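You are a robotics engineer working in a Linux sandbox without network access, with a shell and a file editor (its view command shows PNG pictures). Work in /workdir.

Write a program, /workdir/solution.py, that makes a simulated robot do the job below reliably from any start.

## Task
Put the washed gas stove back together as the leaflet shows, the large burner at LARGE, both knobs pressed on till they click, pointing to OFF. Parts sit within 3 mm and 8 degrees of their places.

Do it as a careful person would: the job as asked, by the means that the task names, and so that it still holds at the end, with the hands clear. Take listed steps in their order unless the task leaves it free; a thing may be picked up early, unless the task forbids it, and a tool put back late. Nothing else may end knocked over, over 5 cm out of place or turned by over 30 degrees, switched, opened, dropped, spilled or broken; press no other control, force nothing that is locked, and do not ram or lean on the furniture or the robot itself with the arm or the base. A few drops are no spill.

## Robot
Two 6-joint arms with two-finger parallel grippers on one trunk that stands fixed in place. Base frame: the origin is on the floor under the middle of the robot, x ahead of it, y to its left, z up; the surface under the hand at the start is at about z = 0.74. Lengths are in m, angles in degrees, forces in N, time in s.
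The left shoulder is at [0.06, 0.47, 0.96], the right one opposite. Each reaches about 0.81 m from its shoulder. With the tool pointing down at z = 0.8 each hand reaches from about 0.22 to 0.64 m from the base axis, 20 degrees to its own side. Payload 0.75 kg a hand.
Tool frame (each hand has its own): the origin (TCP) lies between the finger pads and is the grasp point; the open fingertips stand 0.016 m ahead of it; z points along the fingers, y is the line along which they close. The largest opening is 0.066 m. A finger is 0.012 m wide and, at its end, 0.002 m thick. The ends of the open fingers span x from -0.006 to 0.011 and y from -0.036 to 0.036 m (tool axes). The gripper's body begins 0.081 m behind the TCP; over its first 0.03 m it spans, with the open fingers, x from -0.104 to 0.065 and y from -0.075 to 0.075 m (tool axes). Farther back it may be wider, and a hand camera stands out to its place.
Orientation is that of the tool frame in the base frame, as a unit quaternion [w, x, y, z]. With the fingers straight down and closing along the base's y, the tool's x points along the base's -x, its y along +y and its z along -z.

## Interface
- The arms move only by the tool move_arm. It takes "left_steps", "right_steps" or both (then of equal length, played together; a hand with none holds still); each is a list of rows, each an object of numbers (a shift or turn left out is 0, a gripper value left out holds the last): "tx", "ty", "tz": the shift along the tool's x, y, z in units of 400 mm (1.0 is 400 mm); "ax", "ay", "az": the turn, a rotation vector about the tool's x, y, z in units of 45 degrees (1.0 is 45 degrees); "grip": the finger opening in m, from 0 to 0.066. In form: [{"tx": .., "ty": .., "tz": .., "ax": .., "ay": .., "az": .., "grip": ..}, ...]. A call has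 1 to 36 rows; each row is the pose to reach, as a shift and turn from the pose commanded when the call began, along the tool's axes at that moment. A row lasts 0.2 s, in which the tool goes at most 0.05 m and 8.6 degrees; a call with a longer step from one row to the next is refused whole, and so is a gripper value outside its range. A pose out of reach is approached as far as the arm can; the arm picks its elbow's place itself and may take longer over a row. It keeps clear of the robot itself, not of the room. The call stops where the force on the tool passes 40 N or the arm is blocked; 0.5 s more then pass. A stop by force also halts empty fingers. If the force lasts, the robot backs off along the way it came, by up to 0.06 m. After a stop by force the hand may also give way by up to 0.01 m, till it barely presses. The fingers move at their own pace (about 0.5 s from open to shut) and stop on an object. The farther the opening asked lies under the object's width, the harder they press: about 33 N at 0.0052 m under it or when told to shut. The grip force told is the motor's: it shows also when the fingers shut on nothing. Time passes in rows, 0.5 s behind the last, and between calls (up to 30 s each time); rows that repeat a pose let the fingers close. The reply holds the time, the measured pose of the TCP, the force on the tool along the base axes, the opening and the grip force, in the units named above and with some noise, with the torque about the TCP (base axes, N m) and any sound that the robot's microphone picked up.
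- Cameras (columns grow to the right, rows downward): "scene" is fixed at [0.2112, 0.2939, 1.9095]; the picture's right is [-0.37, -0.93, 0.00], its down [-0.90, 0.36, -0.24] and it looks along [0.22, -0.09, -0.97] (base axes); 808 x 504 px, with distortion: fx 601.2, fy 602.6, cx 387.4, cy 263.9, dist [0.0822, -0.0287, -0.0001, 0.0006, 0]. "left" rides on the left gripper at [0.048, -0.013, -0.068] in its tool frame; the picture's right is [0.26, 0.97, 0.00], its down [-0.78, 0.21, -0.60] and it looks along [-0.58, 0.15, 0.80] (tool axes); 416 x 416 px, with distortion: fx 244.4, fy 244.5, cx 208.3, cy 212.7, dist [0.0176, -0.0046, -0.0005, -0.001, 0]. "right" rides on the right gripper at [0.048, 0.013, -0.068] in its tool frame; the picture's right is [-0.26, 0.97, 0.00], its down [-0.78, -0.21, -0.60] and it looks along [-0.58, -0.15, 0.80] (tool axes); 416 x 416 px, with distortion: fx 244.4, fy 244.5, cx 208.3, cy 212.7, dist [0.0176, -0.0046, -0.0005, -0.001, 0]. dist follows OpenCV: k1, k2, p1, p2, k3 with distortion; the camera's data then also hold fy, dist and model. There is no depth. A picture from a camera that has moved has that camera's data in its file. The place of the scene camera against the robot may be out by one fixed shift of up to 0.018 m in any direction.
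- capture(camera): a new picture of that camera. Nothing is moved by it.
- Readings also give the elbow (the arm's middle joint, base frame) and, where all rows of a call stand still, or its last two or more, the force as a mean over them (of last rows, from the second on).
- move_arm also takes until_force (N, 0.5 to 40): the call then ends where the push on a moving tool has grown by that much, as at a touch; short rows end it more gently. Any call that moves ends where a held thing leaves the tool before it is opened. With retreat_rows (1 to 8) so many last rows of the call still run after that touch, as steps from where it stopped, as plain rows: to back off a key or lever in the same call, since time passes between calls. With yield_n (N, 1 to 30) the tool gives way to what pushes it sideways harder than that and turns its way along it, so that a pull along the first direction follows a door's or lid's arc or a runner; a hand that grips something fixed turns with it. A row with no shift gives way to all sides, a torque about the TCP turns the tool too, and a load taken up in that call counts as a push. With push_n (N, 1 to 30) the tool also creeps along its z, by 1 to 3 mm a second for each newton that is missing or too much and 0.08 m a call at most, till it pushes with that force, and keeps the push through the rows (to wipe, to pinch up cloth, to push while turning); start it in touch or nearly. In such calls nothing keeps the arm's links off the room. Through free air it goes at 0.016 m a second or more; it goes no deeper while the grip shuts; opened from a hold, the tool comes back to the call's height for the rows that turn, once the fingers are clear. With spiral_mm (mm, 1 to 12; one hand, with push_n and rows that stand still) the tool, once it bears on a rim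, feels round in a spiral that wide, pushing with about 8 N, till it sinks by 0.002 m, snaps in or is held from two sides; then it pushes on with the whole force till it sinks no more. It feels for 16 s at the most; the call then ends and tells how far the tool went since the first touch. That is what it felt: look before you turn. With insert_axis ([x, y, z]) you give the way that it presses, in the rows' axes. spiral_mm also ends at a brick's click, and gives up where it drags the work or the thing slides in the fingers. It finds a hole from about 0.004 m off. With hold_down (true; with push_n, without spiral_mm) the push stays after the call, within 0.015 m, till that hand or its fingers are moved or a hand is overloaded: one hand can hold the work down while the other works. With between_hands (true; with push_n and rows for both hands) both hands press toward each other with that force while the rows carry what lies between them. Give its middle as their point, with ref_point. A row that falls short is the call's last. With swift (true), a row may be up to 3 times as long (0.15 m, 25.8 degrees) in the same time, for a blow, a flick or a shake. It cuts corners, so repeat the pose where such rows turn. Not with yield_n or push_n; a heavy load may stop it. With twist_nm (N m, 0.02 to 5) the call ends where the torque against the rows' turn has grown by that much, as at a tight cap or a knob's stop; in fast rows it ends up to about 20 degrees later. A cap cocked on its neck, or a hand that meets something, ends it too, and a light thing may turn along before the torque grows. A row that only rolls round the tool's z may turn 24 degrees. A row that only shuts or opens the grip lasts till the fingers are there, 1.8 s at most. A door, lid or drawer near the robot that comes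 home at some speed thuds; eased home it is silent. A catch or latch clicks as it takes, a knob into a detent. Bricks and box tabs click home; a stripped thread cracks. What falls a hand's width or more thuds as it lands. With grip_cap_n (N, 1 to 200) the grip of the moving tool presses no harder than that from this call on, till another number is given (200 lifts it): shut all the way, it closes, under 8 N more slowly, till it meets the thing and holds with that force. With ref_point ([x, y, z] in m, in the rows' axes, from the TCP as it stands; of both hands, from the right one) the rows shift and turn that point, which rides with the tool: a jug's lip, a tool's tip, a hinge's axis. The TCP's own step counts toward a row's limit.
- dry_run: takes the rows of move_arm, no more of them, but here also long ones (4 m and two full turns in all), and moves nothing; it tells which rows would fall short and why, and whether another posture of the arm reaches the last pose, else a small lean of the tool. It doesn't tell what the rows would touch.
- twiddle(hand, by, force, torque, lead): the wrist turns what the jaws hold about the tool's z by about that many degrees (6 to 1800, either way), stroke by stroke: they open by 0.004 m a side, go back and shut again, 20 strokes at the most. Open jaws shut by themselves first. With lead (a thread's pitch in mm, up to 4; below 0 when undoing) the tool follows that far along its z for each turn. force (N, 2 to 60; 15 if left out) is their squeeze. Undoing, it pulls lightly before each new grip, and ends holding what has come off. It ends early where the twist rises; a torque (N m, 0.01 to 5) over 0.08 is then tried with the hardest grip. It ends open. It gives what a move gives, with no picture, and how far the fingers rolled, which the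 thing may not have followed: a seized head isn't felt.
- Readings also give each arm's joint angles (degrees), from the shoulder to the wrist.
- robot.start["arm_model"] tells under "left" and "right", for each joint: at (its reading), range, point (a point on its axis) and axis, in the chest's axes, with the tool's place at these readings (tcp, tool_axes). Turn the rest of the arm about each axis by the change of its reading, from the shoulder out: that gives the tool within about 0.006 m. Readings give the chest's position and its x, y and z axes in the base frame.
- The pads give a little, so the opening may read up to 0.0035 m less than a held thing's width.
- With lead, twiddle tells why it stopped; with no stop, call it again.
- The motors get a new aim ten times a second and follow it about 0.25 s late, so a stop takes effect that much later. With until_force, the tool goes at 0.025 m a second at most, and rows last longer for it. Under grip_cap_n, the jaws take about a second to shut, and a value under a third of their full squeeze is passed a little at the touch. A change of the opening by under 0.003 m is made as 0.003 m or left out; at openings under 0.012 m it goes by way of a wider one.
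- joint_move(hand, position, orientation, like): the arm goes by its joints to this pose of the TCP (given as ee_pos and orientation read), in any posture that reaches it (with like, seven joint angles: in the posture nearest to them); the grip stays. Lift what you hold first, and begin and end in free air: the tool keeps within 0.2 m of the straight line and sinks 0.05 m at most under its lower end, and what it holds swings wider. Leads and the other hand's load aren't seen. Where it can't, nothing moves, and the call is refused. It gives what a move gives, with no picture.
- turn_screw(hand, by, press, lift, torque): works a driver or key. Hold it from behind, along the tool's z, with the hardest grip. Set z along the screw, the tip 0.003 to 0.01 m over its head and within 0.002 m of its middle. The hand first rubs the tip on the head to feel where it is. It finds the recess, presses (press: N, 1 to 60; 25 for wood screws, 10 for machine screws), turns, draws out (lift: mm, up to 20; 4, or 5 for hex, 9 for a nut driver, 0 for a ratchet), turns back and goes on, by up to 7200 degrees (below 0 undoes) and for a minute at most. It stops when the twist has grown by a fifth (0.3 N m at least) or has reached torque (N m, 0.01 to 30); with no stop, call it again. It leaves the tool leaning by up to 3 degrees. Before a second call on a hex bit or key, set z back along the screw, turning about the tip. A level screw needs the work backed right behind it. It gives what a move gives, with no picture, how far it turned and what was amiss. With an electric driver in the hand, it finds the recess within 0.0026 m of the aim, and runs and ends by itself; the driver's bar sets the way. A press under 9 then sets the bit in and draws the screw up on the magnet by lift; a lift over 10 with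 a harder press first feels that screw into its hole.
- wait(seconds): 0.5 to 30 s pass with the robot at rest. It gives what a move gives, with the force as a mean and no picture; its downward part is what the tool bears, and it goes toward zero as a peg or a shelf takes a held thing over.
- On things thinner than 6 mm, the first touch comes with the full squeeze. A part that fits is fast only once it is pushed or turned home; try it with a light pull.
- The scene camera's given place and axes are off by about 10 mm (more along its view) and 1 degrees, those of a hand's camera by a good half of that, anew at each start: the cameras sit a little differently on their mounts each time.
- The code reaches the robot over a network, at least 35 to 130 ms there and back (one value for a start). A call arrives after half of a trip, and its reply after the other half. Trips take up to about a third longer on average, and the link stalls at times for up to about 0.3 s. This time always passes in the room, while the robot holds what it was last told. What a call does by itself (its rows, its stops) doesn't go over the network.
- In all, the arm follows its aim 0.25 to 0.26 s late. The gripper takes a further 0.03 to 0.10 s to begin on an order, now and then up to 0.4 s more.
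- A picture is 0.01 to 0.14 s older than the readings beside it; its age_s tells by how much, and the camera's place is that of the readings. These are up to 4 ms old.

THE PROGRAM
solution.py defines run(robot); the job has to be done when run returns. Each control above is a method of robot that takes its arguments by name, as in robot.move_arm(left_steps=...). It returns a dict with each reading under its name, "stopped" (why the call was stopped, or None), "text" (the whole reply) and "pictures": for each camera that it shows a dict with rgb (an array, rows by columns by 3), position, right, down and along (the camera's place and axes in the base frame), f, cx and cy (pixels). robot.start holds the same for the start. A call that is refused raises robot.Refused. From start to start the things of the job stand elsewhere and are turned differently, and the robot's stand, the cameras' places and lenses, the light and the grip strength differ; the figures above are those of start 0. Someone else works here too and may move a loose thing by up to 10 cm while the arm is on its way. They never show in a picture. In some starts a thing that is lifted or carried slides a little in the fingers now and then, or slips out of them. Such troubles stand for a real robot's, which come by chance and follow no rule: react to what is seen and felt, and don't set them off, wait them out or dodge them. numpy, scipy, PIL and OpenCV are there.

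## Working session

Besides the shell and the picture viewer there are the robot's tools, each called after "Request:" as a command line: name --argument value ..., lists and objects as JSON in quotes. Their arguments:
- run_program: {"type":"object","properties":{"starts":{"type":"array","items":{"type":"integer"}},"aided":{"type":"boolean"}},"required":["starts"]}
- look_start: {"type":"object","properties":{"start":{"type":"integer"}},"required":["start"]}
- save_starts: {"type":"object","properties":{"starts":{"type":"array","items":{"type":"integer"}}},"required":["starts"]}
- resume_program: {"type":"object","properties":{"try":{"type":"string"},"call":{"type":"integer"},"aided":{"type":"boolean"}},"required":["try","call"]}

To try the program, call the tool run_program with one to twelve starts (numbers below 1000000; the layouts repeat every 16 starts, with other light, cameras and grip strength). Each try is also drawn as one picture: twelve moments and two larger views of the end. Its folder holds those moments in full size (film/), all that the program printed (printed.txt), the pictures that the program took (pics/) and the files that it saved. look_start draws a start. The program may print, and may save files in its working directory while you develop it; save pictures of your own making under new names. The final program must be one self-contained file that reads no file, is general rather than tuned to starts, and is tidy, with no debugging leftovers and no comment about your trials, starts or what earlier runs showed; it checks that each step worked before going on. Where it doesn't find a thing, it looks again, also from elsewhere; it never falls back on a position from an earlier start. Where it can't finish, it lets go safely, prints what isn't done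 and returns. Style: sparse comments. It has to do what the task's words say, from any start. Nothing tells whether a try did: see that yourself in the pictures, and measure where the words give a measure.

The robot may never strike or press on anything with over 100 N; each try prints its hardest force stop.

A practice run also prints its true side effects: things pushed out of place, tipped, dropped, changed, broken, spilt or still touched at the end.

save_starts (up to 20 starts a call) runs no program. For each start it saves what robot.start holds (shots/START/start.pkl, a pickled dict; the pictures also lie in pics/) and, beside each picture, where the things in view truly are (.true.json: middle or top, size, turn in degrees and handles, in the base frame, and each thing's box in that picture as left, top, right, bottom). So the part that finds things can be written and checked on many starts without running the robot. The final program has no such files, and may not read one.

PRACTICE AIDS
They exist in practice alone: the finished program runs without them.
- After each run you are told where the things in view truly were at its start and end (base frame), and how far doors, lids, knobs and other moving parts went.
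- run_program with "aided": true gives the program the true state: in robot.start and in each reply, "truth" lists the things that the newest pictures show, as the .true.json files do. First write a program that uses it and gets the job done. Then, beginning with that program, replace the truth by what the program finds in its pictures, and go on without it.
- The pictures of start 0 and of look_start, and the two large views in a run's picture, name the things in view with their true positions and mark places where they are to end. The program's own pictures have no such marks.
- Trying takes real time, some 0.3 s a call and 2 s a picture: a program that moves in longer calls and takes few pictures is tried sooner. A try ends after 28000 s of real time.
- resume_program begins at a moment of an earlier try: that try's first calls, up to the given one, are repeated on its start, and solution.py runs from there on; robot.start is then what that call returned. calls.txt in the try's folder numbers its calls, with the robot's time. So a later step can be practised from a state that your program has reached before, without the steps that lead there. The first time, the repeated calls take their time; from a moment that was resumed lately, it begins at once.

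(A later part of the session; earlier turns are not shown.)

```bash
cd /workdir && wc -l src/*.py dev/*.py && cat src/a_geom.py
```

```text
   283 src/a_geom.py
   276 src/b_vision.py
   251 src/c_arm.py
   155 src/d_plan.py
   416 src/e_job.py
    56 dev/base0.py
    88 dev/base1.py
    59 dev/dims.py
    18 dev/geo.py
    12 dev/mont.py
    19 dev/off.py
    24 dev/sagfit.py
     8 dev/show.py
    14 dev/slips.py
   134 dev/tail.py
   209 dev/vis1.py
  2022 total
"""Puts a two-burner gas stove back together in the order of its leaflet.

Every part is found and followed by fitting the outline of a simple solid model to
the pictures. The arms calibrate themselves on the stove first; each part is then
steered onto its seat by the hand camera and checked after it has been let go.
"""
from collections import namedtuple

import cv2
import numpy as np
from scipy.optimize import least_squares
from scipy.spatial.transform import Rotation

MM = 1e-3
DEG = np.pi / 180
BOARD_Z = 0.746
DECK = 0.0553
UP = np.array([0, 0, 1.0])


class Miss(Exception):
    """A step did not work and has to be tried afresh."""


# ---------------------------------------------------------------- poses

def rx(a):
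    c, s = np.cos(a * DEG), np.sin(a * DEG)
    return np.array([[1, 0, 0], [0, c, -s], [0, s, c]])


def ry(a):
    c, s = np.cos(a * DEG), np.sin(a * DEG)
    return np.array([[c, 0, s], [0, 1, 0], [-s, 0, c]])


def rz(a):
    c, s = np.cos(a * DEG), np.sin(a * DEG)
    return np.array([[c, -s, 0], [s, c, 0], [0, 0, 1]])


def rotvec(R):
    return Rotation.from_matrix(R).as_rotvec()


def pose(R=None, p=(0, 0, 0)):
    T = np.eye(4)
    if R is not None:
        T[:3, :3] = R
    T[:3, 3] = p
    return T


def shift(x=0.0, y=0.0, z=0.0):
    return pose(None, (x, y, z))


def inv(T):
    return pose(T[:3, :3].T, -T[:3, :3].T @ T[:3, 3])


def apply(T, X):
    return np.asarray(X, float) @ T[:3, :3].T + T[:3, 3]


def nudge(x):
    return pose(cv2.Rodrigues(np.asarray(x[3:6], float))[0], x[:3])


def twist(T):
    return np.r_[T[:3, 3], rotvec(T[:3, :3])]


def between(A, B, f):
    turn = cv2.Rodrigues(rotvec(A[:3, :3].T @ B[:3, :3]) * f)[0]
    return pose(A[:3, :3] @ turn, A[:3, 3] + f * (B[:3, 3] - A[:3, 3]))


def yaw_of(T):
    return np.arctan2(T[1, 0] - T[0, 1], T[0, 0] + T[1, 1]) / DEG


def lean_of(T):
    return np.arccos(np.clip(T[2, 2], -1, 1)) / DEG


def level(T):
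    return pose(rz(yaw_of(T)), T[:3, 3])


def wrap(a, period=360):
    return (a + period / 2) % period - period / 2


def pointing(azimuth, tilt):
    """Tool axes for fingers that lean `tilt` degrees from straight down toward `azimuth`."""
    return rz(azimuth) @ ry(-tilt) @ np.diag([-1.0, 1.0, -1.0])


def spread(*sigmas):
    """Prior of a pose from three shifts in mm and three turns in degrees."""
    return np.array(sigmas, float) * [MM, MM, MM, DEG, DEG, DEG]


def grid(*axes):
    return np.stack(np.meshgrid(*axes), -1).reshape(-1, len(axes))


# ---------------------------------------------------------------- solids (given in mm)

# How each material looks: brightness, red against blue, red against green.
ANY, BLACK, BRASS, STEEL, ALU, BOARD, BLUE, RED, WHITE, GLOSS = range(10)
LOOK = np.array([[1.15, 0.15, 0.1], [0.3, 0.12, 0.1], [0.9, 0.85, 0.4], [1.2, 0.28, 0.2],
                 [1.15, 0.2, 0.12], [1.15, -0.08, -0.1], [0.85, -0.65, -0.35],
                 [0.4, 0.6, 0.9], [1.6, 0.15, 0.1], [0.7, 0.25, 0.15]])


class Tube:
    def __init__(self, material, r, z0, z1, bore=0.0, at=(0, 0)):
        self.material = material
        self.r, self.z0, self.z1, self.bore = r * MM, z0 * MM, z1 * MM, bore * MM
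        self.centre = np.array([*at, 0.0]) * MM
        n = int(np.clip(4.5 * r, 32, 220))
        a = np.arange(n) * 2 * np.pi / n
        out, along = np.c_[np.cos(a), np.sin(a), 0 * a], np.c_[-np.sin(a), np.cos(a), 0 * a]
        self.flat = bool(z1 - z0 < 0.3)
        rims = [(r, z) for r in (self.r, self.bore) if r for z in (self.z0, self.z1)[self.flat:]]
        self.points = np.vstack([out * r + [0, 0, z] for r, z in rims]) + self.centre
        self.steps = np.vstack([along * r * 2 * np.pi / n for r, _ in rims])

    def hit(self, eye, d):
        o = eye - self.centre
        a = d[:, 0] ** 2 + d[:, 1] ** 2 + 1e-12
        b, c = (o[0] * d[:, 0] + o[1] * d[:, 1]) / a, (o[0] ** 2 + o[1] ** 2) / a
        dz = np.where(np.abs(d[:, 2]) < 1e-9, 1e-9, d[:, 2])
        ta, tb = (self.z0 - o[2]) / dz, (self.z1 - o[2]) / dz
        half = np.sqrt(np.maximum(b * b - c + self.r ** 2 / a, 0))
        t0, t1 = np.maximum(np.minimum(ta, tb), -b - half), np.minimum(np.maximum(ta, tb), -b + half)
        if self.bore:
            half = np.sqrt(np.maximum(b * b - c + self.bore ** 2 / a, 0))
            t0 = np.where(np.abs(t0 + b) < half, half - b, t0)
        return np.where((t0 < t1) & (t0 > 0), t0, np.inf)

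    def edges(self, eye):
        o = eye - self.centre
        far = np.hypot(o[0], o[1])
        if self.flat or far < self.r * 1.05:
            return self.points, self.steps
        n = max(2, int((self.z1 - self.z0) / (1.2 * MM)))
        z = np.tile(self.z0 + (np.arange(n) + 0.5) / n * (self.z1 - self.z0), 2)
        a = np.repeat(np.arctan2(o[1], o[0]) + np.array([-1, 1]) * np.arccos(self.r / far), n)
        sides = np.c_[self.r * np.cos(a), self.r * np.sin(a), z] + self.centre
        up = np.tile([0, 0, (self.z1 - self.z0) / n], (2 * n, 1))
        return np.vstack([self.points, sides]), np.vstack([self.steps, up])


class GlossyWall(Tube):
    """A wall that mirrors the ground at grazing angles, so that its foot shows only from the side."""

    def edges(self, eye):
        foot = slice(len(self.points) // 4)
        P, steps = self.points[foot], self.steps[foot]
        facing = ((eye - P)[:, :2] * P[:, :2]).sum(1) > 0.3 * self.r * np.linalg.norm(eye - P, axis=1)
        return P[facing], steps[facing]


class Box:
    """A box, or a frustum where `top` gives other x and y bounds for its upper face.

    A backdrop is seen a little farther away than it is, so that it never hides what stands on it.
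    """

    def __init__(self, material, lo, hi, marks, yaw=0, top=None, backdrop=False):
        self.material, self.recess = material, 0.025 * backdrop
        x0, y0, x1, y1 = top or (lo[0], lo[1], hi[0], hi[1])
        V = [(x, y, lo[2]) for y in (lo[1], hi[1]) for x in (lo[0], hi[0])]
        V = np.array(V + [(x, y, hi[2]) for y in (y0, y1) for x in (x0, x1)]) @ rz(yaw).T * MM
        a, b, c = V[np.array([(0, 2, 4), (1, 3, 5), (0, 1, 4), (2, 3, 6), (0, 1, 2), (4, 5, 6)]).T]
        N = np.cross(b - a, c - a)
        self.normals = N * (np.sign((N * (a - V.mean(0))).sum(1)) / np.linalg.norm(N, axis=1))[:, None]
        self.offsets = (self.normals * a).sum(1)
        runs = [(V[i], (V[i | bit] - V[i]) / n, k) for bit, n in zip((1, 2, 4), marks)
                for i in range(8) if not i & bit for k in range(n)]
        self.points = np.array([v + (k + 0.5) * e for v, e, k in runs]).reshape(-1, 3)
        self.steps = np.array([e for _, e, _ in runs]).reshape(-1, 3)

    def hit(self, eye, d):
        k = d @ self.normals.T
        t = (self.offsets - self.normals @ eye) / np.where(np.abs(k) < 1e-9, 1e-9, k)
        t0, t1 = np.where(k <= -1e-9, t, -np.inf).max(1), np.where(k > -1e-9, t, np.inf).min(1)
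        return np.where((t0 < t1) & (t0 > 0), t0 + self.recess, np.inf)

    def edges(self, eye):
        return self.points, self.steps


def finger_model(opening):
    w, body = opening / MM / 2, []
    for s in (1, -1):
        for z0, z1, marks in ((-30, 16, (8, 0, 40)), (-62, -30, (0, 0, 0))):
            ends = []
            for z in (z0, z1):
                f = (16 - z) / 46
                y = sorted((s * (w + 0.1 + 4.35 * f), s * (w + 1.85 + 19.6 * f)))
                ends.append((-2.2 - 16 * f, y[0], 7.8 + 9.4 * f, y[1]))
            body.append(Box(BLACK, (*ends[0][:2], z0), (*ends[0][2:], z1), marks, top=ends[1]))
    return body


# The stove's frame: origin in the middle of its deck, x toward its back, y to its left.
JET_X, SPINDLE_X, BURNER_Y, DOT_Y = 28.5, -87.1, 100.0, 168.0
HALF_DEPTH, HALF_WIDTH = 115.4, 200.9
LEAFLET_X = 134.0
TABLE = [Box(BOARD, (-298, -438, -62), (362, 438, -DECK / MM), (0, 0, 0), backdrop=True),
         Box(WHITE, (LEAFLET_X, -205, -56), (LEAFLET_X + 2, 205, 210), (0, 0, 0), top=(345, -205, 347, 205))]


def stove_model(large):
    x, y = HALF_DEPTH, HALF_WIDTH
    body = [Box(STEEL, (-x, -y, -5.8), (x, y, 0), (40, 70, 0), backdrop=True),
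            Box(RED, (3 - x, 3 - y, -45), (x - 3, y - 3, -5.8), (0, 0, 0), backdrop=True)]
    for s in (1, -1):
        body += [Tube(BRASS, 13.65, 0, 15.6, at=(JET_X, s * BURNER_Y)),
                 Tube(BRASS, 12.45, 15.6, 16.85, at=(JET_X, s * BURNER_Y)),
                 Tube(BLACK, 10.85, 0, 2.9, at=(SPINDLE_X, s * BURNER_Y)),
                 Tube(STEEL, 3.85, 2.9, 15.5, at=(SPINDLE_X, s * BURNER_Y)),
                 Tube(BLUE, 7.95 if s == large else 5.95, 0, 0.1, at=(SPINDLE_X, s * DOT_Y))]
    return body


class Kind:
    """A sort of part, in mm.

    period: turn in degrees after which it looks the same (0: round); grips: place of the
    fingertips, azimuth and sideways lean of the hand in the part's frame; width: thickness
    between the pads; seat: height of its foot over the deck when fitted; entry: how far over
    that it meets what guides it.
    """

    def __init__(self, name, body, radius, height, period, grips, width, seat, entry):
        self.name, self.body, self.period = name, body, period
        self.radius, self.height, self.width = radius * MM, height * MM, width * MM
        self.grips = [(np.array(p) * MM, azimuth, lean) for p, azimuth, lean in grips]
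        self.seat, self.entry = seat * MM, entry * MM
        self.material = body[0].material
        self.opening = min(0.066, self.width + 0.018)


def base_kind(size, r):
    body = [Tube(ALU, 19.6, 0, 17.4), Tube(ALU, r, 17.4, 23.9), Tube(ALU, 9.2, 23.9, 29.55, 5.85),
            Tube(BLACK, 5.85, 29.35, 29.45)]
    return Kind(size + " burner base", body, r, 29.6, 0, [((0, 0, 13.5), 0, 0)], 2 * r, 2.4, 14.3)


def ring_kind(size, r):
    body = [Tube(BRASS, r, 0, 12.8, 11.1)]
    return Kind(size + " flame ring", body, r, 12.8, 0, [((0, 0, 3), 0, 0)], 2 * r, 26.4, 5.7)


def cap_kind(size, r):
    body = [Tube(BLACK, r, 6.7, 12.9), Tube(BLACK, 9, 0, 6.7)]
    return Kind(size + " burner cap", body, r, 15.5, 0, [((0, 0, 5), 0, 0)], 2 * r, 32.7, 6.5)


# A pan hangs a little askew in the pinch on its rim; the hand leans so that it stays level.
PAN = Kind("drip pan", [GlossyWall(BLACK, 59.7, 3.2, 10.8, 56.7), Tube(GLOSS, 59.7, 10.8, 10.81, 56.7),
                        Tube(BLACK, 56.7, 0, 1.8, 15.25), Tube(GLOSS, 56.7, 1.8, 1.81, 15.25)], 59.7, 11.6, 0,
           [((0, 58.2, 1.5), 0, -6.5), ((0, -58.2, 1.5), 0, 6.5)], 2.5, 0, 16.7)
SUPPORT = Kind("pan support", [Tube(BLACK, 69.1, 0, 7.2, 61.3)]
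               + [Box(BLACK, (62.4, -3.7, 7.2), (68.4, 3.7, 46), (0, 0, 14), a) for a in range(0, 360, 90)]
               + [Box(BLACK, (34.7, -3.7, 46), (68.4, 3.7, 59.3), (14, 3, 6), a) for a in range(0, 360, 90)],
               69, 61, 90, [((-43, 0, 46), 0, 0)], 7.5, 0, 11.6)
KNOB = Kind("knob", [Tube(BLACK, 18.6, 0, 5.9), Box(BLACK, (-16.9, -6.95, 5.9), (16.9, 6.95, 24.6), (20, 8, 10)),
                     Box(WHITE, (2.8, -1.7, 24.6), (16.7, 1.7, 24.8), (12, 3, 0))],
            18.6, 24.8, 360, [((0, 0, 10), 0, 0), ((0, 0, 10), 180, 0)], 14, 2.2, 13.3)
BASES = base_kind("large", 28.1), base_kind("small", 21.05)
RINGS = ring_kind("large", 27.2), ring_kind("small", 20)
CAPS = cap_kind("large", 29.1), cap_kind("small", 22)
# The leaflet's steps, each as (part for the large burner, part for the small one).
STEPS = [(PAN, PAN), BASES, RINGS, CAPS, (SUPPORT, SUPPORT), (KNOB, KNOB)]
KINDS = [PAN, *BASES, *RINGS, *CAPS, SUPPORT, KNOB]
```

```bash
cd /workdir && cat src/b_vision.py
```

```text
# ---------------------------------------------------------------- fitting outlines
# A scene is a list of (body, pose in the camera's frame).

class Picture:
    def __init__(self, data):
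        self.rgb = np.asarray(data["rgb"])
        self.size = np.array(self.rgb.shape[1::-1])
        U, _, V = np.linalg.svd(np.stack([data["right"], data["down"], data["along"]], 1))
        self.T = pose(U @ V, data["position"])
        self.K = np.array([[data["f"], 0, data["cx"]], [0, data.get("fy", data["f"]), data["cy"]], [0, 0, 1.0]])
        self.dist = np.array(data.get("dist", np.zeros(5)), float)
        r, g, b = cv2.split(cv2.GaussianBlur(self.rgb.astype(np.float32), (0, 0), 0.7))
        total = r + g + b
        self.look = np.dstack([total / 300, 2 * (r - b) / (total + 40), 3 * (r - g) / (total + 40)])

    def pixels(self, X):
        z = np.maximum(X[..., 2], 1e-3)
        x, y = np.clip(X[..., 0] / z, -1.3, 1.3), np.clip(X[..., 1] / z, -1.3, 1.3)
        k1, k2, p1, p2, k3 = self.dist
        r2 = x * x + y * y
        g = 1 + r2 * (k1 + r2 * (k2 + r2 * k3))
        u, v = x * g + 2 * p1 * x * y + p2 * (r2 + 2 * x * x), y * g + p1 * (r2 + 2 * y * y) + 2 * p2 * x * y
        return np.stack([self.K[0, 0] * u + self.K[0, 2], self.K[1, 1] * v + self.K[1, 2]], -1)

    def rays(self, uv):
        xy = cv2.undistortPoints(np.asarray(uv, float).reshape(-1, 1, 2), self.K, self.dist).reshape(-1, 2)
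        return np.c_[xy, np.ones(len(xy))]

    def within(self, uv, border=4):
        return ((uv > border) & (uv < self.size - 1 - border)).all(-1)


def sample(image, uv):
    return cv2.remap(image, uv.astype(np.float32), None, cv2.INTER_LINEAR, borderMode=cv2.BORDER_REPLICATE)


def cast(scene, rays):
    depth, material = np.full(len(rays), np.inf), np.full(len(rays), ANY)
    for body, T in scene:
        eye, d = inv(T)[:3, 3], rays @ T[:3, :3]
        for solid in body:
            t = solid.hit(eye, d)
            nearer = t < depth
            depth[nearer], material[nearer] = t[nearer], solid.material
    return depth, material


def strength(change, jump):
    """How well a change of look answers an expected one. Gloss can reverse a change of brightness."""
    answer = (change * jump).sum(-1)
    return np.maximum(answer, (jump[..., 0] != 0) * (0.5 * np.linalg.norm(change, axis=-1) - 0.01))


class Outline:
    """The edge points of one body that should show, with the change of look across each."""

    def __init__(self, pic, scene, index):
        body, T = scene[index]
        eye = inv(T)[:3, 3]
        P, steps = map(np.vstack, zip(*(solid.edges(eye) for solid in body)))
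        X = apply(T, P)
        uv = pic.pixels(X)
        along = (pic.pixels(apply(T, P + 0.01 * steps)) - uv) * 100
        length = np.linalg.norm(along, axis=1) + 1e-9
        normal, jump = np.c_[-along[:, 1], along[:, 0]] / length[:, None], np.zeros_like(P)
        k = np.flatnonzero((X[:, 2] > 0.02) & pic.within(uv))
        if len(k):
            rays = np.vstack([X[k] / X[k, 2:], pic.rays(uv[k] + 0.25 * normal[k]), pic.rays(uv[k] - 0.25 * normal[k])])
            depth, material = (a.reshape(3, -1) for a in cast(scene, rays))
            jump[k] = LOOK[material[1]] - LOOK[material[2]] + [1e-6, 0, 0]
            jump[k[np.isin(material[1:], (RED, BLUE)).any(0)], 0] = 0
            k = k[(depth[0] > X[k, 2] - 0.6 * MM) & (np.linalg.norm(jump[k], axis=1) > 0.25)]
        self.index, self.P, self.uv, self.normal = index, P[k], uv[k], normal[k]
        self.jump = jump[k] / (jump[k] ** 2).sum(1)[:, None]
        self.span = np.minimum(length[k] / 2.5, 1)

    def seek(self, pic, reach):
        """Finds the best edge within `reach` pixels across each point."""
        s = np.arange(-reach - 1, reach + 1.01, 0.5)
        line = self.uv[:, None] + s[None, :, None] * self.normal[:, None]
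        side = self.normal[:, None, ::-1] * [1, -1]
        profile = sum(sample(pic.look, line + a * side) for a in (-1, 0, 1)) / 3
        g, s = strength(profile[:, 2:] - profile[:, :-2], self.jump[:, None]), s[1:-1]
        peaks = g[:, 1:-1] * ((g[:, 1:-1] >= g[:, 2:]) & (g[:, 1:-1] > g[:, :-2]))
        rows, j = np.arange(len(g)), np.argmax(np.tanh(peaks / 0.22) * np.exp(-0.7 * (s[1:-1] / reach) ** 2), 1)
        a, b, c = g[rows, j], g[rows, j + 1], g[rows, j + 2]
        offset = s[j + 1] + 0.25 * np.clip((a - c) / np.minimum(a - 2 * b + c, -1e-6), -1, 1)
        self.found = self.uv + offset[:, None] * self.normal
        self.weight = np.clip(peaks[rows, j] / 0.15 - 0.25, 0, 1) * self.span

    def misfit(self, pic, scene):
        return ((pic.pixels(apply(scene[self.index][1], self.P)) - self.found) * self.normal).sum(1)


def turns_about(axis, angles, centre=(0, 0, 0)):
    return [shift(*centre) @ nudge(np.r_[0, 0, 0, np.multiply(axis, a * DEG)]) @ inv(shift(*centre)) for a in angles]


def scan(pic, scene, index, shifts, turns=(np.eye(4),), blur=1.5):
    """Tries a body at all shifts and turns, given in its own frame; gives the best move."""
    soft = cv2.GaussianBlur(pic.look, (0, 0), blur)
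    gx, gy = (cv2.Sobel(soft, -1, *k, scale=0.3 * blur) for k in ((1, 0), (0, 1)))
    body, T = scene[index]
    best, move = -1.0, np.eye(4)
    for turn in turns:
        o = Outline(pic, scene[:index] + [(body, T @ turn)] + scene[index + 1:], index)
        if len(o.P) < 8:
            continue
        k = slice(None, None, 1 + len(o.P) // 250)
        uv = pic.pixels(apply(T, apply(turn, o.P[k])[None] + shifts[:, None]))
        change = sample(gx, uv) * o.normal[k, :1] + sample(gy, uv) * o.normal[k, 1:]
        g = np.tanh(strength(change, o.jump[k]) / 0.3) * pic.within(uv, 1)
        score = g @ o.span[k] / (o.span[k].sum() + 5)
        if score.max() > best:
            best, move = score.max(), shift(*shifts[score.argmax()]) @ turn
    return move


class Fit:
    """Robust fit of the parameters x of build(x), a scene whose first `count` bodies are measured.

    sigma: the prior's spread for each parameter, or a square root of its covariance;
    match[i]: share of body i's outline that lies on an edge; seen[i]: length of that outline.
    """

    def __init__(self, pic, build, sigma, count=1, reaches=(6, 4, 3, 2), start=None):
        unit, root = np.eye(len(sigma)), sigma if sigma.ndim == 2 else np.diag(sigma)
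        u, H = np.zeros(len(sigma)) if start is None else np.linalg.pinv(root) @ start, unit
        for reach in reaches:
            self.match, self.seen = np.zeros(count), np.zeros(count)
            scene = build(root @ u)
            outlines = [o for o in (Outline(pic, scene, i) for i in range(count)) if len(o.P)]
            if not outlines:
                break
            for o in outlines:
                o.seek(pic, reach)

            def misfit(u):
                scene = build(root @ u)
                return np.concatenate([o.misfit(pic, scene) for o in outlines])

            r, weight = misfit(u), np.concatenate([o.weight / (1 + o.weight.sum() / 100) for o in outlines])
            J = np.stack([(misfit(u + 1e-3 * e) - r) * 1e3 for e in unit], 1)
            step = np.zeros(len(u))
            for scale in np.geomspace(reach, max(0.6, reach / 5), 6):
                w = weight / (1 + ((r + J @ step) / scale) ** 2) ** 2 / 1.2 ** 2
                H = J.T @ (J * w[:, None]) + unit
                step = -np.linalg.solve(H, J.T @ (w * r) + u)
            u = u + step
            scene = build(root @ u)
            for o in outlines:
                self.seen[o.index] = o.span.sum()
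                self.match[o.index] = o.weight @ (np.abs(o.misfit(pic, scene)) < 1) / (o.span.sum() + 3)
        self.x, self.cov = root @ u, root @ np.linalg.inv(H) @ root.T
        self.scene = build(self.x)


def fit_body(pic, body, T, others, sigma, reaches=(6, 4, 3, 2)):
    """Refines the pose T (camera frame) of one body among others that stay."""
    fit = Fit(pic, lambda x: [(body, T @ nudge(x))] + others, sigma, 1, reaches)
    return fit.scene[0][1], fit


def blue_spots(pic, count=10):
    """Small spots that are bluer than all round them, as (pixel, amount of blue), strongest first."""
    warm = cv2.GaussianBlur(pic.look[..., 1], (0, 0), 0.8)
    around = [cv2.warpAffine(cv2.GaussianBlur(warm, (0, 0), 1.2), np.c_[np.eye(2), 7 * rz(a)[:2, 0]], warm.shape[::-1],
                             borderMode=cv2.BORDER_REPLICATE) for a in range(0, 360, 45)]
    score = (np.sort(around, 0)[1] - warm) * (pic.look[..., 0] > 0.3)
    spots = []
    while len(spots) < count and score.max() > 0.15:
        v, u = np.unravel_index(score.argmax(), score.shape)
        patch = cv2.getRectSubPix(warm, (13, 13), (float(u), float(v)))
        blue = np.maximum(np.median([a[v, u] for a in around]) - patch - 0.05, 0)
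        spots.append((np.array([u, v]) + blue.ravel() @ grid(np.arange(-6, 7), np.arange(-6, 7)) / blue.sum(), blue.sum()))
        cv2.circle(score, (int(u), int(v)), 8, 0, -1)
    return spots


def find_stove(pic, camera, others):
    """Finds the two blue dots of the deck; the bigger one marks LARGE. Gives (match, pose, side)."""
    dots = []
    for uv, area in blue_spots(pic):
        ray = camera[:3, :3] @ pic.rays(uv)[0]
        depth = (BOARD_Z + DECK - camera[2, 3]) / ray[2]
        dots.append((camera[:3, 3] + ray * depth, area * depth ** 2 / -ray[2]))
    best = 0.0, None, 1
    for left, left_area in dots:
        for right, right_area in dots:
            d = left - right
            if abs(np.linalg.norm(d) - 2 * DOT_Y * MM) < 0.04:
                large = 1 if left_area > right_area else -1
                T = pose(rz(np.arctan2(-d[0], d[1]) / DEG), (left + right) / 2) @ shift(-SPINDLE_X * MM)
                T, fit = fit_body(pic, stove_model(large), inv(camera) @ T, others + [(TABLE, inv(camera) @ T)],
                                  spread(10, 10, 15, 1.5, 1.5, 2), (8, 6, 4, 3, 2))
                best = max(best, (fit.match[0], camera @ T, large), key=lambda b: b[0])
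    return best


class TopView:
    """A picture laid flat on a level plane, with what each spot looks like."""
    CELL = 2 * MM

    def __init__(self, pic, camera, z, others):
        self.xs, self.ys = np.arange(0.16, 1.0, self.CELL), np.arange(-0.7, 0.9, self.CELL)
        X = apply(inv(camera), np.stack(np.broadcast_arrays(self.xs[:, None], self.ys[None], z), -1))
        uv = pic.pixels(X)
        shown = (X[..., 2] > 0.03) & pic.within(uv, 2)
        coarse = grid(np.arange(0, pic.size[0], 4.0), np.arange(0, pic.size[1], 4.0))
        hidden = np.isfinite(cast(others, pic.rays(coarse))[0]).reshape(-1, len(np.arange(0, pic.size[0], 4)))
        shown &= sample(cv2.dilate(hidden.astype(np.float32), np.ones((3, 3))), uv / 4) < 0.5
        bright, warm, _ = cv2.split(sample(pic.look, uv))
        bluish = shown & (warm < 0.06) & (bright > 0.6)
        light, tint = (np.median(bright[bluish]), np.median(warm[bluish])) if bluish.sum() > 500 else (1.15, -0.08)
        black = np.clip((0.62 - bright / light) / 0.15, 0, 1)
        brass = np.clip((warm - tint - 0.55) / 0.2, 0, 1) * (bright > 0.35 * light)
        alu = np.clip((warm - tint - 0.07) / 0.08, 0, 1) * (1 - black) * (1 - brass)
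        self.maps = {m: (v * shown).astype(np.float32) for m, v in ((BLACK, black), (BRASS, brass), (ALU, alu))}
        self.board = (shown * np.clip(1 - black - brass - alu, 0, 1)).astype(np.float32)

    def mean_over(self, image, inner, outer):
        n = int(outer / self.CELL) + 1
        r = np.hypot(*np.mgrid[-n:n + 1, -n:n + 1]) * self.CELL
        ring = ((r >= inner) & (r <= outer)).astype(np.float32)
        return cv2.filter2D(image, -1, ring / ring.sum(), borderType=cv2.BORDER_CONSTANT)

    def candidates(self, kind, count=5):
        """Spots where a disc or ring of the part's colour and size lies, best first."""
        own, r = self.maps[kind.material], kind.radius
        inner = {SUPPORT: 0.061, PAN: 0.02}.get(kind, 0.012 if kind in RINGS else 0)
        score = self.mean_over(own, inner, r - MM) - self.mean_over(own, r + 3 * MM, r + 9 * MM)
        if kind is SUPPORT:
            score -= self.mean_over(own, 0.02, 0.055)
        score *= np.clip(0.4 + self.mean_over(self.board, r + 3 * MM, r + 15 * MM), 0, 1)
        spots = []
        while len(spots) < count and score.max() > 0.2:
            i, j = np.unravel_index(score.argmax(), score.shape)
            spots.append((score[i, j], self.xs[i], self.ys[j]))
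            cv2.circle(score, (int(j), int(i)), int(r / self.CELL), 0, -1)
        return spots


def home_in(pic, kind, T, others, across, sigma, heights=(0,), turns=None):
    """Searches `across` mm round a part's pose T (camera frame), at each height, and keeps the best fit."""
    if turns is None:
        turns = turns_about(UP, np.arange(0, kind.period or 1, 7.5 if kind is SUPPORT else 15))
    far = T[2, 3] > 0.5
    cell = max(1.5, 1.25 * T[2, 3] / pic.K[0, 0] / MM)
    steps = np.arange(-across, across + 0.1, cell)
    sigma = sigma * [1, 1, 1, 1, 1, 1 if kind.period else 0]
    fits = []
    for height in heights:
        move = scan(pic, [(kind.body, T)] + others, 0, grid(steps, steps, [height]) * MM, turns, 1.0 if far else 1.5)
        fits.append(fit_body(pic, kind.body, T @ move, others, sigma, (3, 2, 2) if far else (6, 4, 3, 2)))
    return max(fits, key=lambda f: f[1].match[0])


def find_parts(pic, camera, others, backdrop, kinds):
    """What looks like parts that stand on the board, as (score, kind, pose)."""
    view, found = TopView(pic, camera, BOARD_Z + 0.014, others + [(TABLE[1:], backdrop[1])]), []
    for kind in kinds:
        for score, x, y in view.candidates(kind):
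            T, fit = home_in(pic, kind, inv(camera) @ shift(x, y, BOARD_Z), others + [backdrop], 9,
                             spread(5, 5, 2, 0.3, 0.3, 8))
            if fit.match[0] > 0.25 and fit.seen[0] > 10 and fit.match[0] + score > 0.9:
                found.append((fit.match[0] + score, kind, level(camera @ T)))
    return found


def distinct(found):
    """Keeps the best of finds that overlap, best first."""
    kept = []
    for score, kind, T in sorted(found, key=lambda f: -f[0]):
        if all(np.linalg.norm((T - U)[:2, 3]) > 0.75 * (kind.radius + k.radius) for _, k, U in kept):
            kept.append((score, kind, T))
    return kept
```

```bash
cd /workdir && cat src/c_arm.py
```

```text
# ---------------------------------------------------------------- arms

UPPER, FORE, HAND = np.hypot(0.3, 0.05955), 0.3, 0.2
BEND = np.arctan2(0.05955, 0.3) / DEG
WRIST_TO_TOOL = ry(-90) @ pointing(0, 0)
RANGE = np.array([(-110, 110), (-60, 68.5), (24, 150), (-110, 110), (14, 120), (-168, 168)])
# For each joint, the least turn that it follows, and how far it gives for each N m, in degrees.
STICKY = np.array([0.2, 0.35, 0.35, 0, 0, 0.7])
SOFTNESS = np.array([0.2, 0.21, 0.6, 1.0, 0.7, 1.0])
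PAD = np.array([2.5, 0, 11]) * MM


def frames(q):
    """Origin and axes of the shoulder, elbow, wrist and tool, from the shoulder."""
    waist = rz(q[0])
    elbow = waist @ ry(q[1] + BEND)[:, 2] * UPPER
    forearm = waist @ ry(q[1] + q[2] - 90) @ rx(q[3])
    wrist = elbow + forearm[:, 0] * FORE
    tool = forearm @ ry(q[4]) @ rx(q[5]) @ WRIST_TO_TOOL
    return pose(waist), pose(forearm, elbow), pose(forearm, wrist), pose(tool, wrist + tool[:, 2] * HAND)


def strains(q, heading):
    """For each joint, the terms by which it stops off its command: fixed, weight, friction, and local."""
    waist, elbow, wrist, tool = frames(q)
    pitch = waist[:3, 1]
    levers = [(0 * UP, UP), (3.4 * elbow[:3, 3] + 0.9 * wrist[:3, 3], pitch), ((tool - elbow)[:3, 3], pitch),
              (tool[:3, 2], wrist[:3, 0]), (tool[:3, 2], wrist[:3, 1]), (tool[:3, 0], tool[:3, 2])]
    load = np.array([np.cross(UP, lever) @ axis for lever, axis in levers])
    return np.c_[np.ones(6), load, -heading * (1 + 0.55 * np.abs(load) * (np.arange(6) == 1)), np.ones(6)]


def hand_points(side, opening):
    """Points on the outside of a hand, in its tool frame: fingers first."""
    w = opening / MM / 2
    fingers = [(x, s * (w + 2 + 19.6 * f), 16 - 46 * f) for s in (1, -1) for f in (0, 0.25, 0.5, 0.8, 1.2, 1.7)
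               for x in (-2.2 - 16 * f, 7.8 + 9.4 * f)]
    camera = grid((46, 64), (-15 * side - 9, -15 * side + 9), (-86, -70))
    body = grid((-28, 28), (-75, -38, 0, 38, 75), (-81, -111))
    back = np.vstack([grid((-104,), (-21, 21), (-96, -125)), grid((-35, 35), (-35, 35), (-150, -200, -235))])
    return np.vstack([fingers, camera, body, back]) * MM


class Arm:
    """One arm. Poses are true ones, as far as the joint offsets have been calibrated."""

    def __init__(self, robot, name):
        self.robot, self.name, self.side = robot, name, 1 if name == "left" else -1
        self.shoulder = np.array([0.06, 0.47 * self.side, 0.96])
        self.offsets, self.hold, self.clicked = np.zeros(6), None, False
        # The weights of strains() in degrees, learnt on the way, and their covariance.
        self.give = np.array([(0, 0, 0.3, 0), (0.29, 0.9, 0.44, 0), (0.25, 0.77, 0.42, 0),
                              (0.1, -0.1, 0.05, 0), (0, 0.15, 0.1, 0), (-0.05, -1.1, 0.25, 0)])
        self.doubt = np.array([np.diag([0.01, 0.02, f, 0]) for f in (0.015, 0.01, 0.015, 0.005, 0.005, 0.01)])
        self.take(robot.start)
        self.command = self.read
        self.given_mount = self.mount = inv(self.read) @ Picture(robot.start["pictures"][name]).T

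    def forward(self, q):
        return shift(*self.shoulder) @ frames(q)[3]

    def inverse(self, T):
        w = T[:3, 3] - HAND * T[:3, 2] - self.shoulder
        d = min(np.linalg.norm(w), UPPER + FORE - 1e-6)
        bend = np.arccos((d * d - UPPER ** 2 - FORE ** 2) / (2 * UPPER * FORE))
        rise = np.arctan2(np.hypot(w[0], w[1]), w[2]) - np.arctan2(FORE * np.sin(bend), UPPER + FORE * np.cos(bend))
        q = np.array([np.arctan2(w[1], w[0]), rise, bend]) / DEG + [0, -BEND, BEND]
        W = (rz(q[0]) @ ry(q[1] + q[2] - 90)).T @ T[:3, :3] @ WRIST_TO_TOOL.T
        wrist = np.arctan2(W[1, 0], -W[2, 0]), np.arccos(np.clip(W[0, 0], -1, 1)), np.arctan2(W[0, 1], W[0, 2])
        return np.r_[q, np.array(wrist) / DEG]

    def slack(self, T):
        """Degrees that the joint nearest to its limit has to spare."""
        q = self.inverse(T) - self.offsets
        return min((q - RANGE[:, 0]).min(), (RANGE[:, 1] - q).min())

    def take(self, reply):
        w, *xyz = reply[self.name + "_orientation"]
        self.read = pose(Rotation.from_quat([*xyz, w]).as_matrix(), reply[self.name + "_ee_pos"])
        self.opening = reply[self.name + "_gripper_width"]
        self.force = np.array(reply[self.name + "_contact_force"])
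        self.clicked |= any(sound in str(reply.get("heard")) for sound in ("snap", "click"))
        self.reply = reply

    @property
    def q(self):
        return self.inverse(self.read) + self.offsets

    @property
    def pose(self):
        return self.forward(self.q)

    @property
    def holding(self):
        width = self.hold.part.kind.width if self.hold else np.inf
        return max(width - 4.5 * MM, 0.8 * MM) < self.opening < width + 3 * MM

    def look(self):
        """A new picture and where its camera stands."""
        pic = Picture(self.robot.capture(camera=self.name)["pictures"][self.name])
        self.read = pic.T @ inv(self.given_mount)
        return pic, self.pose @ self.mount

    def fingers(self):
        return finger_model(self.opening), inv(self.mount)

    def send(self, commands, grip=None, **options):
        """Plays commanded poses, with rows put in where a step would be too long."""
        rows, last = [], self.command
        for T in commands:
            step = inv(last) @ T
            n = int(max(np.linalg.norm(step[:3, 3]) / 0.047, np.linalg.norm(rotvec(step[:3, :3])) / (8.2 * DEG))) + 1
            rows += [between(last, T, (k + 1) / n) for k in range(n)]
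            last = T
        while rows:
            part, rows, steps = rows[:36], rows[36:], []
            for T in part:
                D = inv(self.command) @ T
                values = np.r_[D[:3, 3] / 0.4, rotvec(D[:3, :3]) / (45 * DEG)]
                steps.append(dict(zip(("tx", "ty", "tz", "ax", "ay", "az"), map(float, values))))
                if grip is not None:
                    steps[-1]["grip"] = float(grip)
            self.take(self.robot.move_arm(**{self.name + "_steps": steps}, **options))
            self.command = part[-1]
            if self.reply["stopped"] or "out of reach" in self.reply["text"]:
                self.command = self.read
                raise Miss("the %s arm was stopped: %s" % (self.name, self.reply["stopped"] or "out of reach"))

    def aim(self, q, heading=0):
        """The command under which the joints stop at q when they come the way of `heading`."""
        return self.forward(q - self.offsets - (strains(q, heading) * self.give).sum(1))

    def jump(self, T):
        """Goes to T by the robot's own joint move, which also fixes the commanded pose."""
        T = self.aim(self.inverse(T))
        *xyz, w = map(float, Rotation.from_matrix(T[:3, :3]).as_quat())
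        self.take(self.robot.joint_move(hand=self.name, position=[float(v) for v in T[:3, 3]], orientation=[w, *xyz]))
        self.command = T

    def learn(self, q, heading, run):
        """Kalman update from where the joints stopped short of q, after turning one way by `run`."""
        error, terms = self.q - q, strains(q, heading)
        for j in np.flatnonzero((np.abs(run) >= 1.4 * STICKY) & (np.abs(error) < 1.5)):
            h, P = terms[j], self.doubt[j]
            gain = P @ h / (h @ P @ h + (0.08, 0.13, 0.18, 0.2, 0.22, 0.2)[j] ** 2)
            self.give[j] += gain * error[j]
            self.doubt[j] = P - np.outer(gain, h @ P)

    def follow(self, path, grip=None, touching=False):
        """Runs through joint angles, each joint led by its friction, and relaxes at the end."""
        rows, last, run = [], self.q, np.zeros(6)
        kept = np.exp(-np.abs(path[-1] - last).max() / 40)
        self.give[:, 3] *= kept
        self.doubt[:, 3] *= kept
        self.doubt[:, :, 3] *= kept
        self.doubt[:, 3, 3] += (1 - kept ** 2) * np.array([0.06, 0.12, 0.18, 0.2, 0.2, 0.12]) ** 2 + 0.0005
        for q in path:
            heading = np.clip((q - last) * len(path) / 0.03, -1, 1)
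            run = (run * (run * heading > 0) + q - last) * (np.abs(heading) == 1)
            rows.append(self.aim(q, heading))
            last = q
        self.send(rows + [rows[-1]] * 2 + [self.aim(last)], grip)
        if not touching:
            self.learn(last, heading, run)

    def line(self, A, B, step):
        n = int(max(np.linalg.norm((B - A)[:3, 3]) / step, np.linalg.norm(rotvec(A[:3, :3].T @ B[:3, :3])) / DEG / 4)) + 1
        return [self.inverse(between(A, B, (k + 1) / n)) for k in range(n)]

    def points(self):
        """The outside of the hand and of what it holds."""
        points = hand_points(self.side, 0.066)
        if self.hold:
            a = np.arange(0, 2 * np.pi, np.pi / 6)
            rim = np.c_[np.cos(a), np.sin(a), 0 * a] * self.hold.part.kind.radius
            points = np.vstack([points, apply(self.hold.T, rim)])
        return points

    def raised(self, T, floor):
        return shift(z=max(0.0, floor - apply(T, self.points())[:, 2].min())) @ T

    def travel(self, T, floor, grip=None):
        """Rises, crosses to T with everything above the height `floor`, and sinks to T."""
        start, points = self.pose, self.points()
        A, B = self.raised(start, floor), self.raised(T, floor)
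        path = self.line(start, A, 0.012) if A[2, 3] > start[2, 3] + 2 * MM else []
        qa, qb = self.inverse(A), self.inverse(B)
        n = int(max(np.abs(qb - qa).max() / 4.5, np.linalg.norm((B - A)[:3, 3]) / 0.022)) + 2
        for f in np.arange(1, n + 1) / n:
            q = qa + (qb - qa) * f * f * (3 - 2 * f)
            X = apply(self.forward(q), points)
            lowest = X[X[:, 2].argmin()]
            q[1] -= max(0.0, floor - lowest[2]) / np.linalg.norm((lowest - self.shoulder)[:2]) / DEG
            path.append(q)
        self.follow(path + (self.line(B, T, 0.012) if B[2, 3] > T[2, 3] + 0.1 * MM else []), grip)

    def rise(self, height):
        self.steer(shift(z=height) @ self.pose, PAD, tries=1, touching=True)

    def joints_for(self, T, point):
        """Joint angles that bring `point` of the tool to its place in T; tiny turns of sticky joints are left out."""
        now, q, goal = self.q, self.inverse(T), apply(T, point)
        free = np.abs(q - now) >= STICKY
        q = np.where(free, q, now)

        def misfit(q):
            here = self.forward(q)
            return np.r_[apply(here, point) - goal, rotvec(here[:3, :3] @ T[:3, :3].T)] / spread(0.2, 0.2, 1, 0.7, 0.7, 0.7)

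        for _ in range(2):
            r = misfit(q)
            J = np.stack([misfit(q + 0.01 * e) - r for e in np.eye(6)[free]], 1) * 100
            q[free] -= np.linalg.solve(J.T @ J + 0.1 * np.eye(free.sum()), J.T @ r)
        return q

    def steer(self, T, point, within=1.2 * MM, tries=2, touching=False):
        """Goes a short way, and again until the readings put `point` within reach of its place."""
        if self.slack(T) < -8:
            raise Miss("the %s arm cannot reach there" % self.name)
        for attempt in range(tries):
            off = apply(self.pose, point) - apply(T, point)
            if attempt and np.hypot(*off[:2]) < within and abs(off[2]) < 1.5 * within:
                return
            start, q = self.q, self.joints_for(T, point)
            path = self.line(self.pose, self.forward(q), 0.006)
            for k, row in enumerate(path):
                row[[0, 3, 5]] = (start + (q - start) * (k + 1) / len(path))[[0, 3, 5]]
            self.follow(path, touching=touching)

    def feel(self, T, point, radius, turns=4):
        """Goes a short way while the wrist leads the fingertips round a widening spiral."""
        start, q, f = self.q, self.joints_for(T, point), np.linspace(0, 1, 8 * turns + 1)[1:]
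        path = start + np.outer(f, q - start)
        swing = np.minimum(np.minimum(1.3 * f, 8 * (1 - f)), 1) * radius / HAND / DEG * np.exp(2j * np.pi * turns * f)
        path[:, 3] += swing.real / np.sin(q[4] * DEG)
        path[:, 4] += swing.imag
        self.follow(path, touching=True)

    def push(self, force):
        """Loads the joints where they stand, so that the pads press with about this force."""
        q = self.q
        tip = apply(self.forward(q), PAD)
        torque = np.array([apply(self.forward(q + 0.01 * e), PAD) - tip for e in np.eye(6)]) @ force / (0.01 * DEG)
        self.send([self.aim(q + SOFTNESS * torque, np.clip(torque, -1, 1))] * 3)

    def relax(self):
        self.follow([self.q], touching=True)

    def grip(self, opening):
        self.send([self.command] * 3, opening)
```

```bash
cd /workdir && cat src/d_plan.py
```

```text
# ---------------------------------------------------------------- the bench and the ways across it

TILTS = (0, 10, 18, 24, 30, 35, 40, 45, 50, 54, 57)
Leg = namedtuple("Leg", "cost part arm grip end")
NO_WAY = Leg(np.inf, None, None, None, None)


class Part:
    def __init__(self, kind, T):
        self.kind, self.T = kind, T

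    @property
    def on_stove(self):
        return self.T[2, 3] > BOARD_Z + DECK / 2


def grip_pose(grip, tilt):
    """The tool in the frame of the part that it holds."""
    tips, azimuth, lean = grip
    R = rx(lean) @ pointing(azimuth, tilt)
    return pose(R, tips + UP * (5 * np.cos(tilt * DEG) + 7 * np.sin(tilt * DEG)) * MM - R @ PAD)


def cheapest(*legs):
    return min(legs, key=lambda leg: leg.cost)


class Bench:
    """Where the stove, the loose parts and the parts fitted on each side are."""

    def __init__(self, stove, large):
        self.stove, self.large, self.body = stove, large, stove_model(large)
        self.loose, self.fitted = [], {1: [], -1: []}

    def parts(self, skip=()):
        return [p for p in self.loose + self.fitted[1] + self.fitted[-1] if p not in skip]

    def lacking(self, kind):
        return sum(step.count(kind) for step in STEPS) - sum(p.kind is kind for p in self.parts())

    def scenery(self, view, skip=()):
        things = [(self.body, self.stove), (TABLE, self.stove)] + [(p.kind.body, p.T) for p in self.parts(skip)]
        return [(body, view @ T) for body, T in things]

    def seat(self, kind, side):
        x = SPINDLE_X if kind is KNOB else JET_X
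        return self.stove @ pose(rz(45 if kind is SUPPORT else 0), (x * MM, side * BURNER_Y * MM, kind.seat))

    def guide(self, kind, side):
        """The seat of a part, centred on the fitted part that guides it."""
        seat = self.seat(kind, side)
        for p in self.fitted[side]:
            if kind in RINGS and p.kind in BASES or kind in CAPS and p.kind in RINGS or (kind, p.kind) == (SUPPORT, PAN):
                seat[:2, 3] = p.T[:2, 3]
        return seat

    def sits(self, part, side, within):
        kind, off = part.kind, inv(self.seat(part.kind, side)) @ part.T
        turned = abs(wrap(yaw_of(off), kind.period)) if kind.period else 0
        return np.linalg.norm(off[:2, 3]) < within and abs(off[2, 3]) < 2.6 * MM and max(lean_of(off), turned) < 5

    def ceiling(self, skip=()):
        """A height at which a hand clears everything on the bench."""
        return max([self.stove[2, 3] + 0.017] + [p.T[2, 3] + p.kind.height for p in self.parts(skip)]) + 0.022

    def room(self, X, skip=(), deck=True):
        """How near the points X come to anything but the board."""
        S = apply(inv(self.stove), X) / MM
        gaps = [np.maximum(X[:, 0] - 0.19, X[:, 2] - 0.84),
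                np.maximum(0.78 * (LEAFLET_X - S[:, 0]) + 0.62 * (S[:, 2] + DECK / MM), np.abs(S[:, 1]) - 215) * MM]
        if deck:
            gaps.append((np.abs(S) - [HALF_DEPTH + 8, HALF_WIDTH, 0] + np.minimum(S, 0) * [0, 0, 2]).max(1) * MM)
        for x, radius in ((JET_X, 14), (SPINDLE_X, 11)):
            gaps.append(np.maximum(np.hypot(S[:, 0] - x, np.abs(S[:, 1]) - BURNER_Y) - radius, S[:, 2] - 17) * MM)
        for p in self.parts(skip):
            d = X - p.T[:3, 3]
            gaps.append(np.maximum(np.hypot(d[:, 0], d[:, 1]) - p.kind.radius, d[:, 2] - p.kind.height))
        return min(g.min() for g in gaps)

    def stance(self, arm, part, T, grip):
        """The best of the equal ways to hold a part at T by `grip`: (cost, turn about its axis)."""
        kind, wrist, best = part.kind, apply(grip, [0, 0, -HAND]), (np.inf, 0)
        if np.linalg.norm(T[:2, 3] - arm.shoulder[:2]) - np.linalg.norm(wrist[:2]) > UPPER + FORE + 0.02:
            return best
        points = hand_points(arm.side, kind.opening)
        skip = [part] + [p for p in self.parts() if np.linalg.norm((p.T - T)[:2, 3]) < 0.012]
        on_stove = T[2, 3] > BOARD_Z + DECK / 2
        headroom = apply(T @ grip, points[24:])[:, 2].min() - BOARD_Z - DECK * on_stove
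        lift = shift(z=max(0.03, self.ceiling([part]) - T[2, 3]))
        for turn in np.arange(0, 360, kind.period or 10):
            tool = T @ pose(rz(turn)) @ grip
            slack = arm.slack(tool)
            if slack > 0:
                slack = min(slack, arm.slack(lift @ tool))
            if slack > 0:
                room = min(headroom, self.room(apply(tool, points[24 * on_stove:]), skip, not on_stove))
                if room > 3 * MM:
                    q = arm.inverse(tool)
                    cost = 12 / (slack + 3) + 0.01 / min(room, 0.03) + (q[3] / 90) ** 2 + (q[5] / 200) ** 2
                    best = min(best, (cost, turn))
        return best

    def holds(self, arms, part, T, tilts):
        """All ways to hold a part at T, best first."""
        legs = [Leg(self.stance(arm, part, T, grip)[0] + ((tilt - 18) / 25) ** 2, part, arm, grip, T)
                for arm in arms for tilt in tilts for grip in (grip_pose(g, tilt) for g in part.kind.grips)]
        return sorted((leg for leg in legs if leg.cost < np.inf), key=lambda leg: leg.cost)

    def extend(self, holds, T):
        """The best of some holds if the part is to be held at T as well."""
        best = NO_WAY
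        for leg in holds:
            if leg.cost < best.cost:
                best = cheapest(best, leg._replace(cost=leg.cost + self.stance(leg.arm, leg.part, T, leg.grip)[0]))
        return best

    def free_spots(self, part):
        """Poses in which a part can be put down on the board, each with a cost for being hemmed in."""
        r, period = part.kind.radius, part.kind.period
        step = 0.04 if part.kind is SUPPORT else max(0.015, 0.06 - r)
        for x, y in grid(np.arange(-0.29 + r, 0.1, step), np.arange(-0.43 + r, 0.43 - r, step)):
            T = self.stove @ shift(x, y, -DECK)
            gap = self.room(T[None, :3, 3], [part]) - r
            if gap > 0.008 and x < -HALF_DEPTH * MM or gap > 0.04:
                for turn in np.arange(0, period or 1, 30):
                    yield 0.015 / min(gap, 0.03), T @ pose(rz(turn))

    def plan(self, arms, part, goal):
        """The next leg of a part: to its goal, or to a place where it can be taken in a better way."""
        last = self.holds(arms, part, goal, TILTS[2:])
        best = self.extend(last, part.T)
        if best.cost > 6 and last:
            first = self.holds(arms, part, part.T, TILTS)
            for cost, T in self.free_spots(part):
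                cost += self.extend(last[:4], T).cost
                if cost + 1 < best.cost:
                    leg = self.extend(first, T)
                    best = cheapest(best, leg._replace(cost=cost + leg.cost, end=T))
        return best

    def make_room(self, arms, part, goal):
        """A leg that clears a place between the arms for a part that has to change hands."""
        best = NO_WAY
        for other in sorted(self.loose, key=lambda p: abs(p.T[1, 3] + 0.03)):
            if other is part or best.arm:
                continue
            self.loose.remove(other)
            then = self.plan(arms, part, goal)
            self.loose.append(other)
            first = self.holds(arms, other, other.T, TILTS)[:6] if then.arm else []
            for cost, T in self.free_spots(other) if first else ():
                if min(np.linalg.norm((T - U)[:2, 3]) for U in (then.end, part.T, other.T)) > 0.15:
                    leg = self.extend(first, T)
                    best = cheapest(best, leg._replace(cost=cost + leg.cost, end=T))
        return best
```

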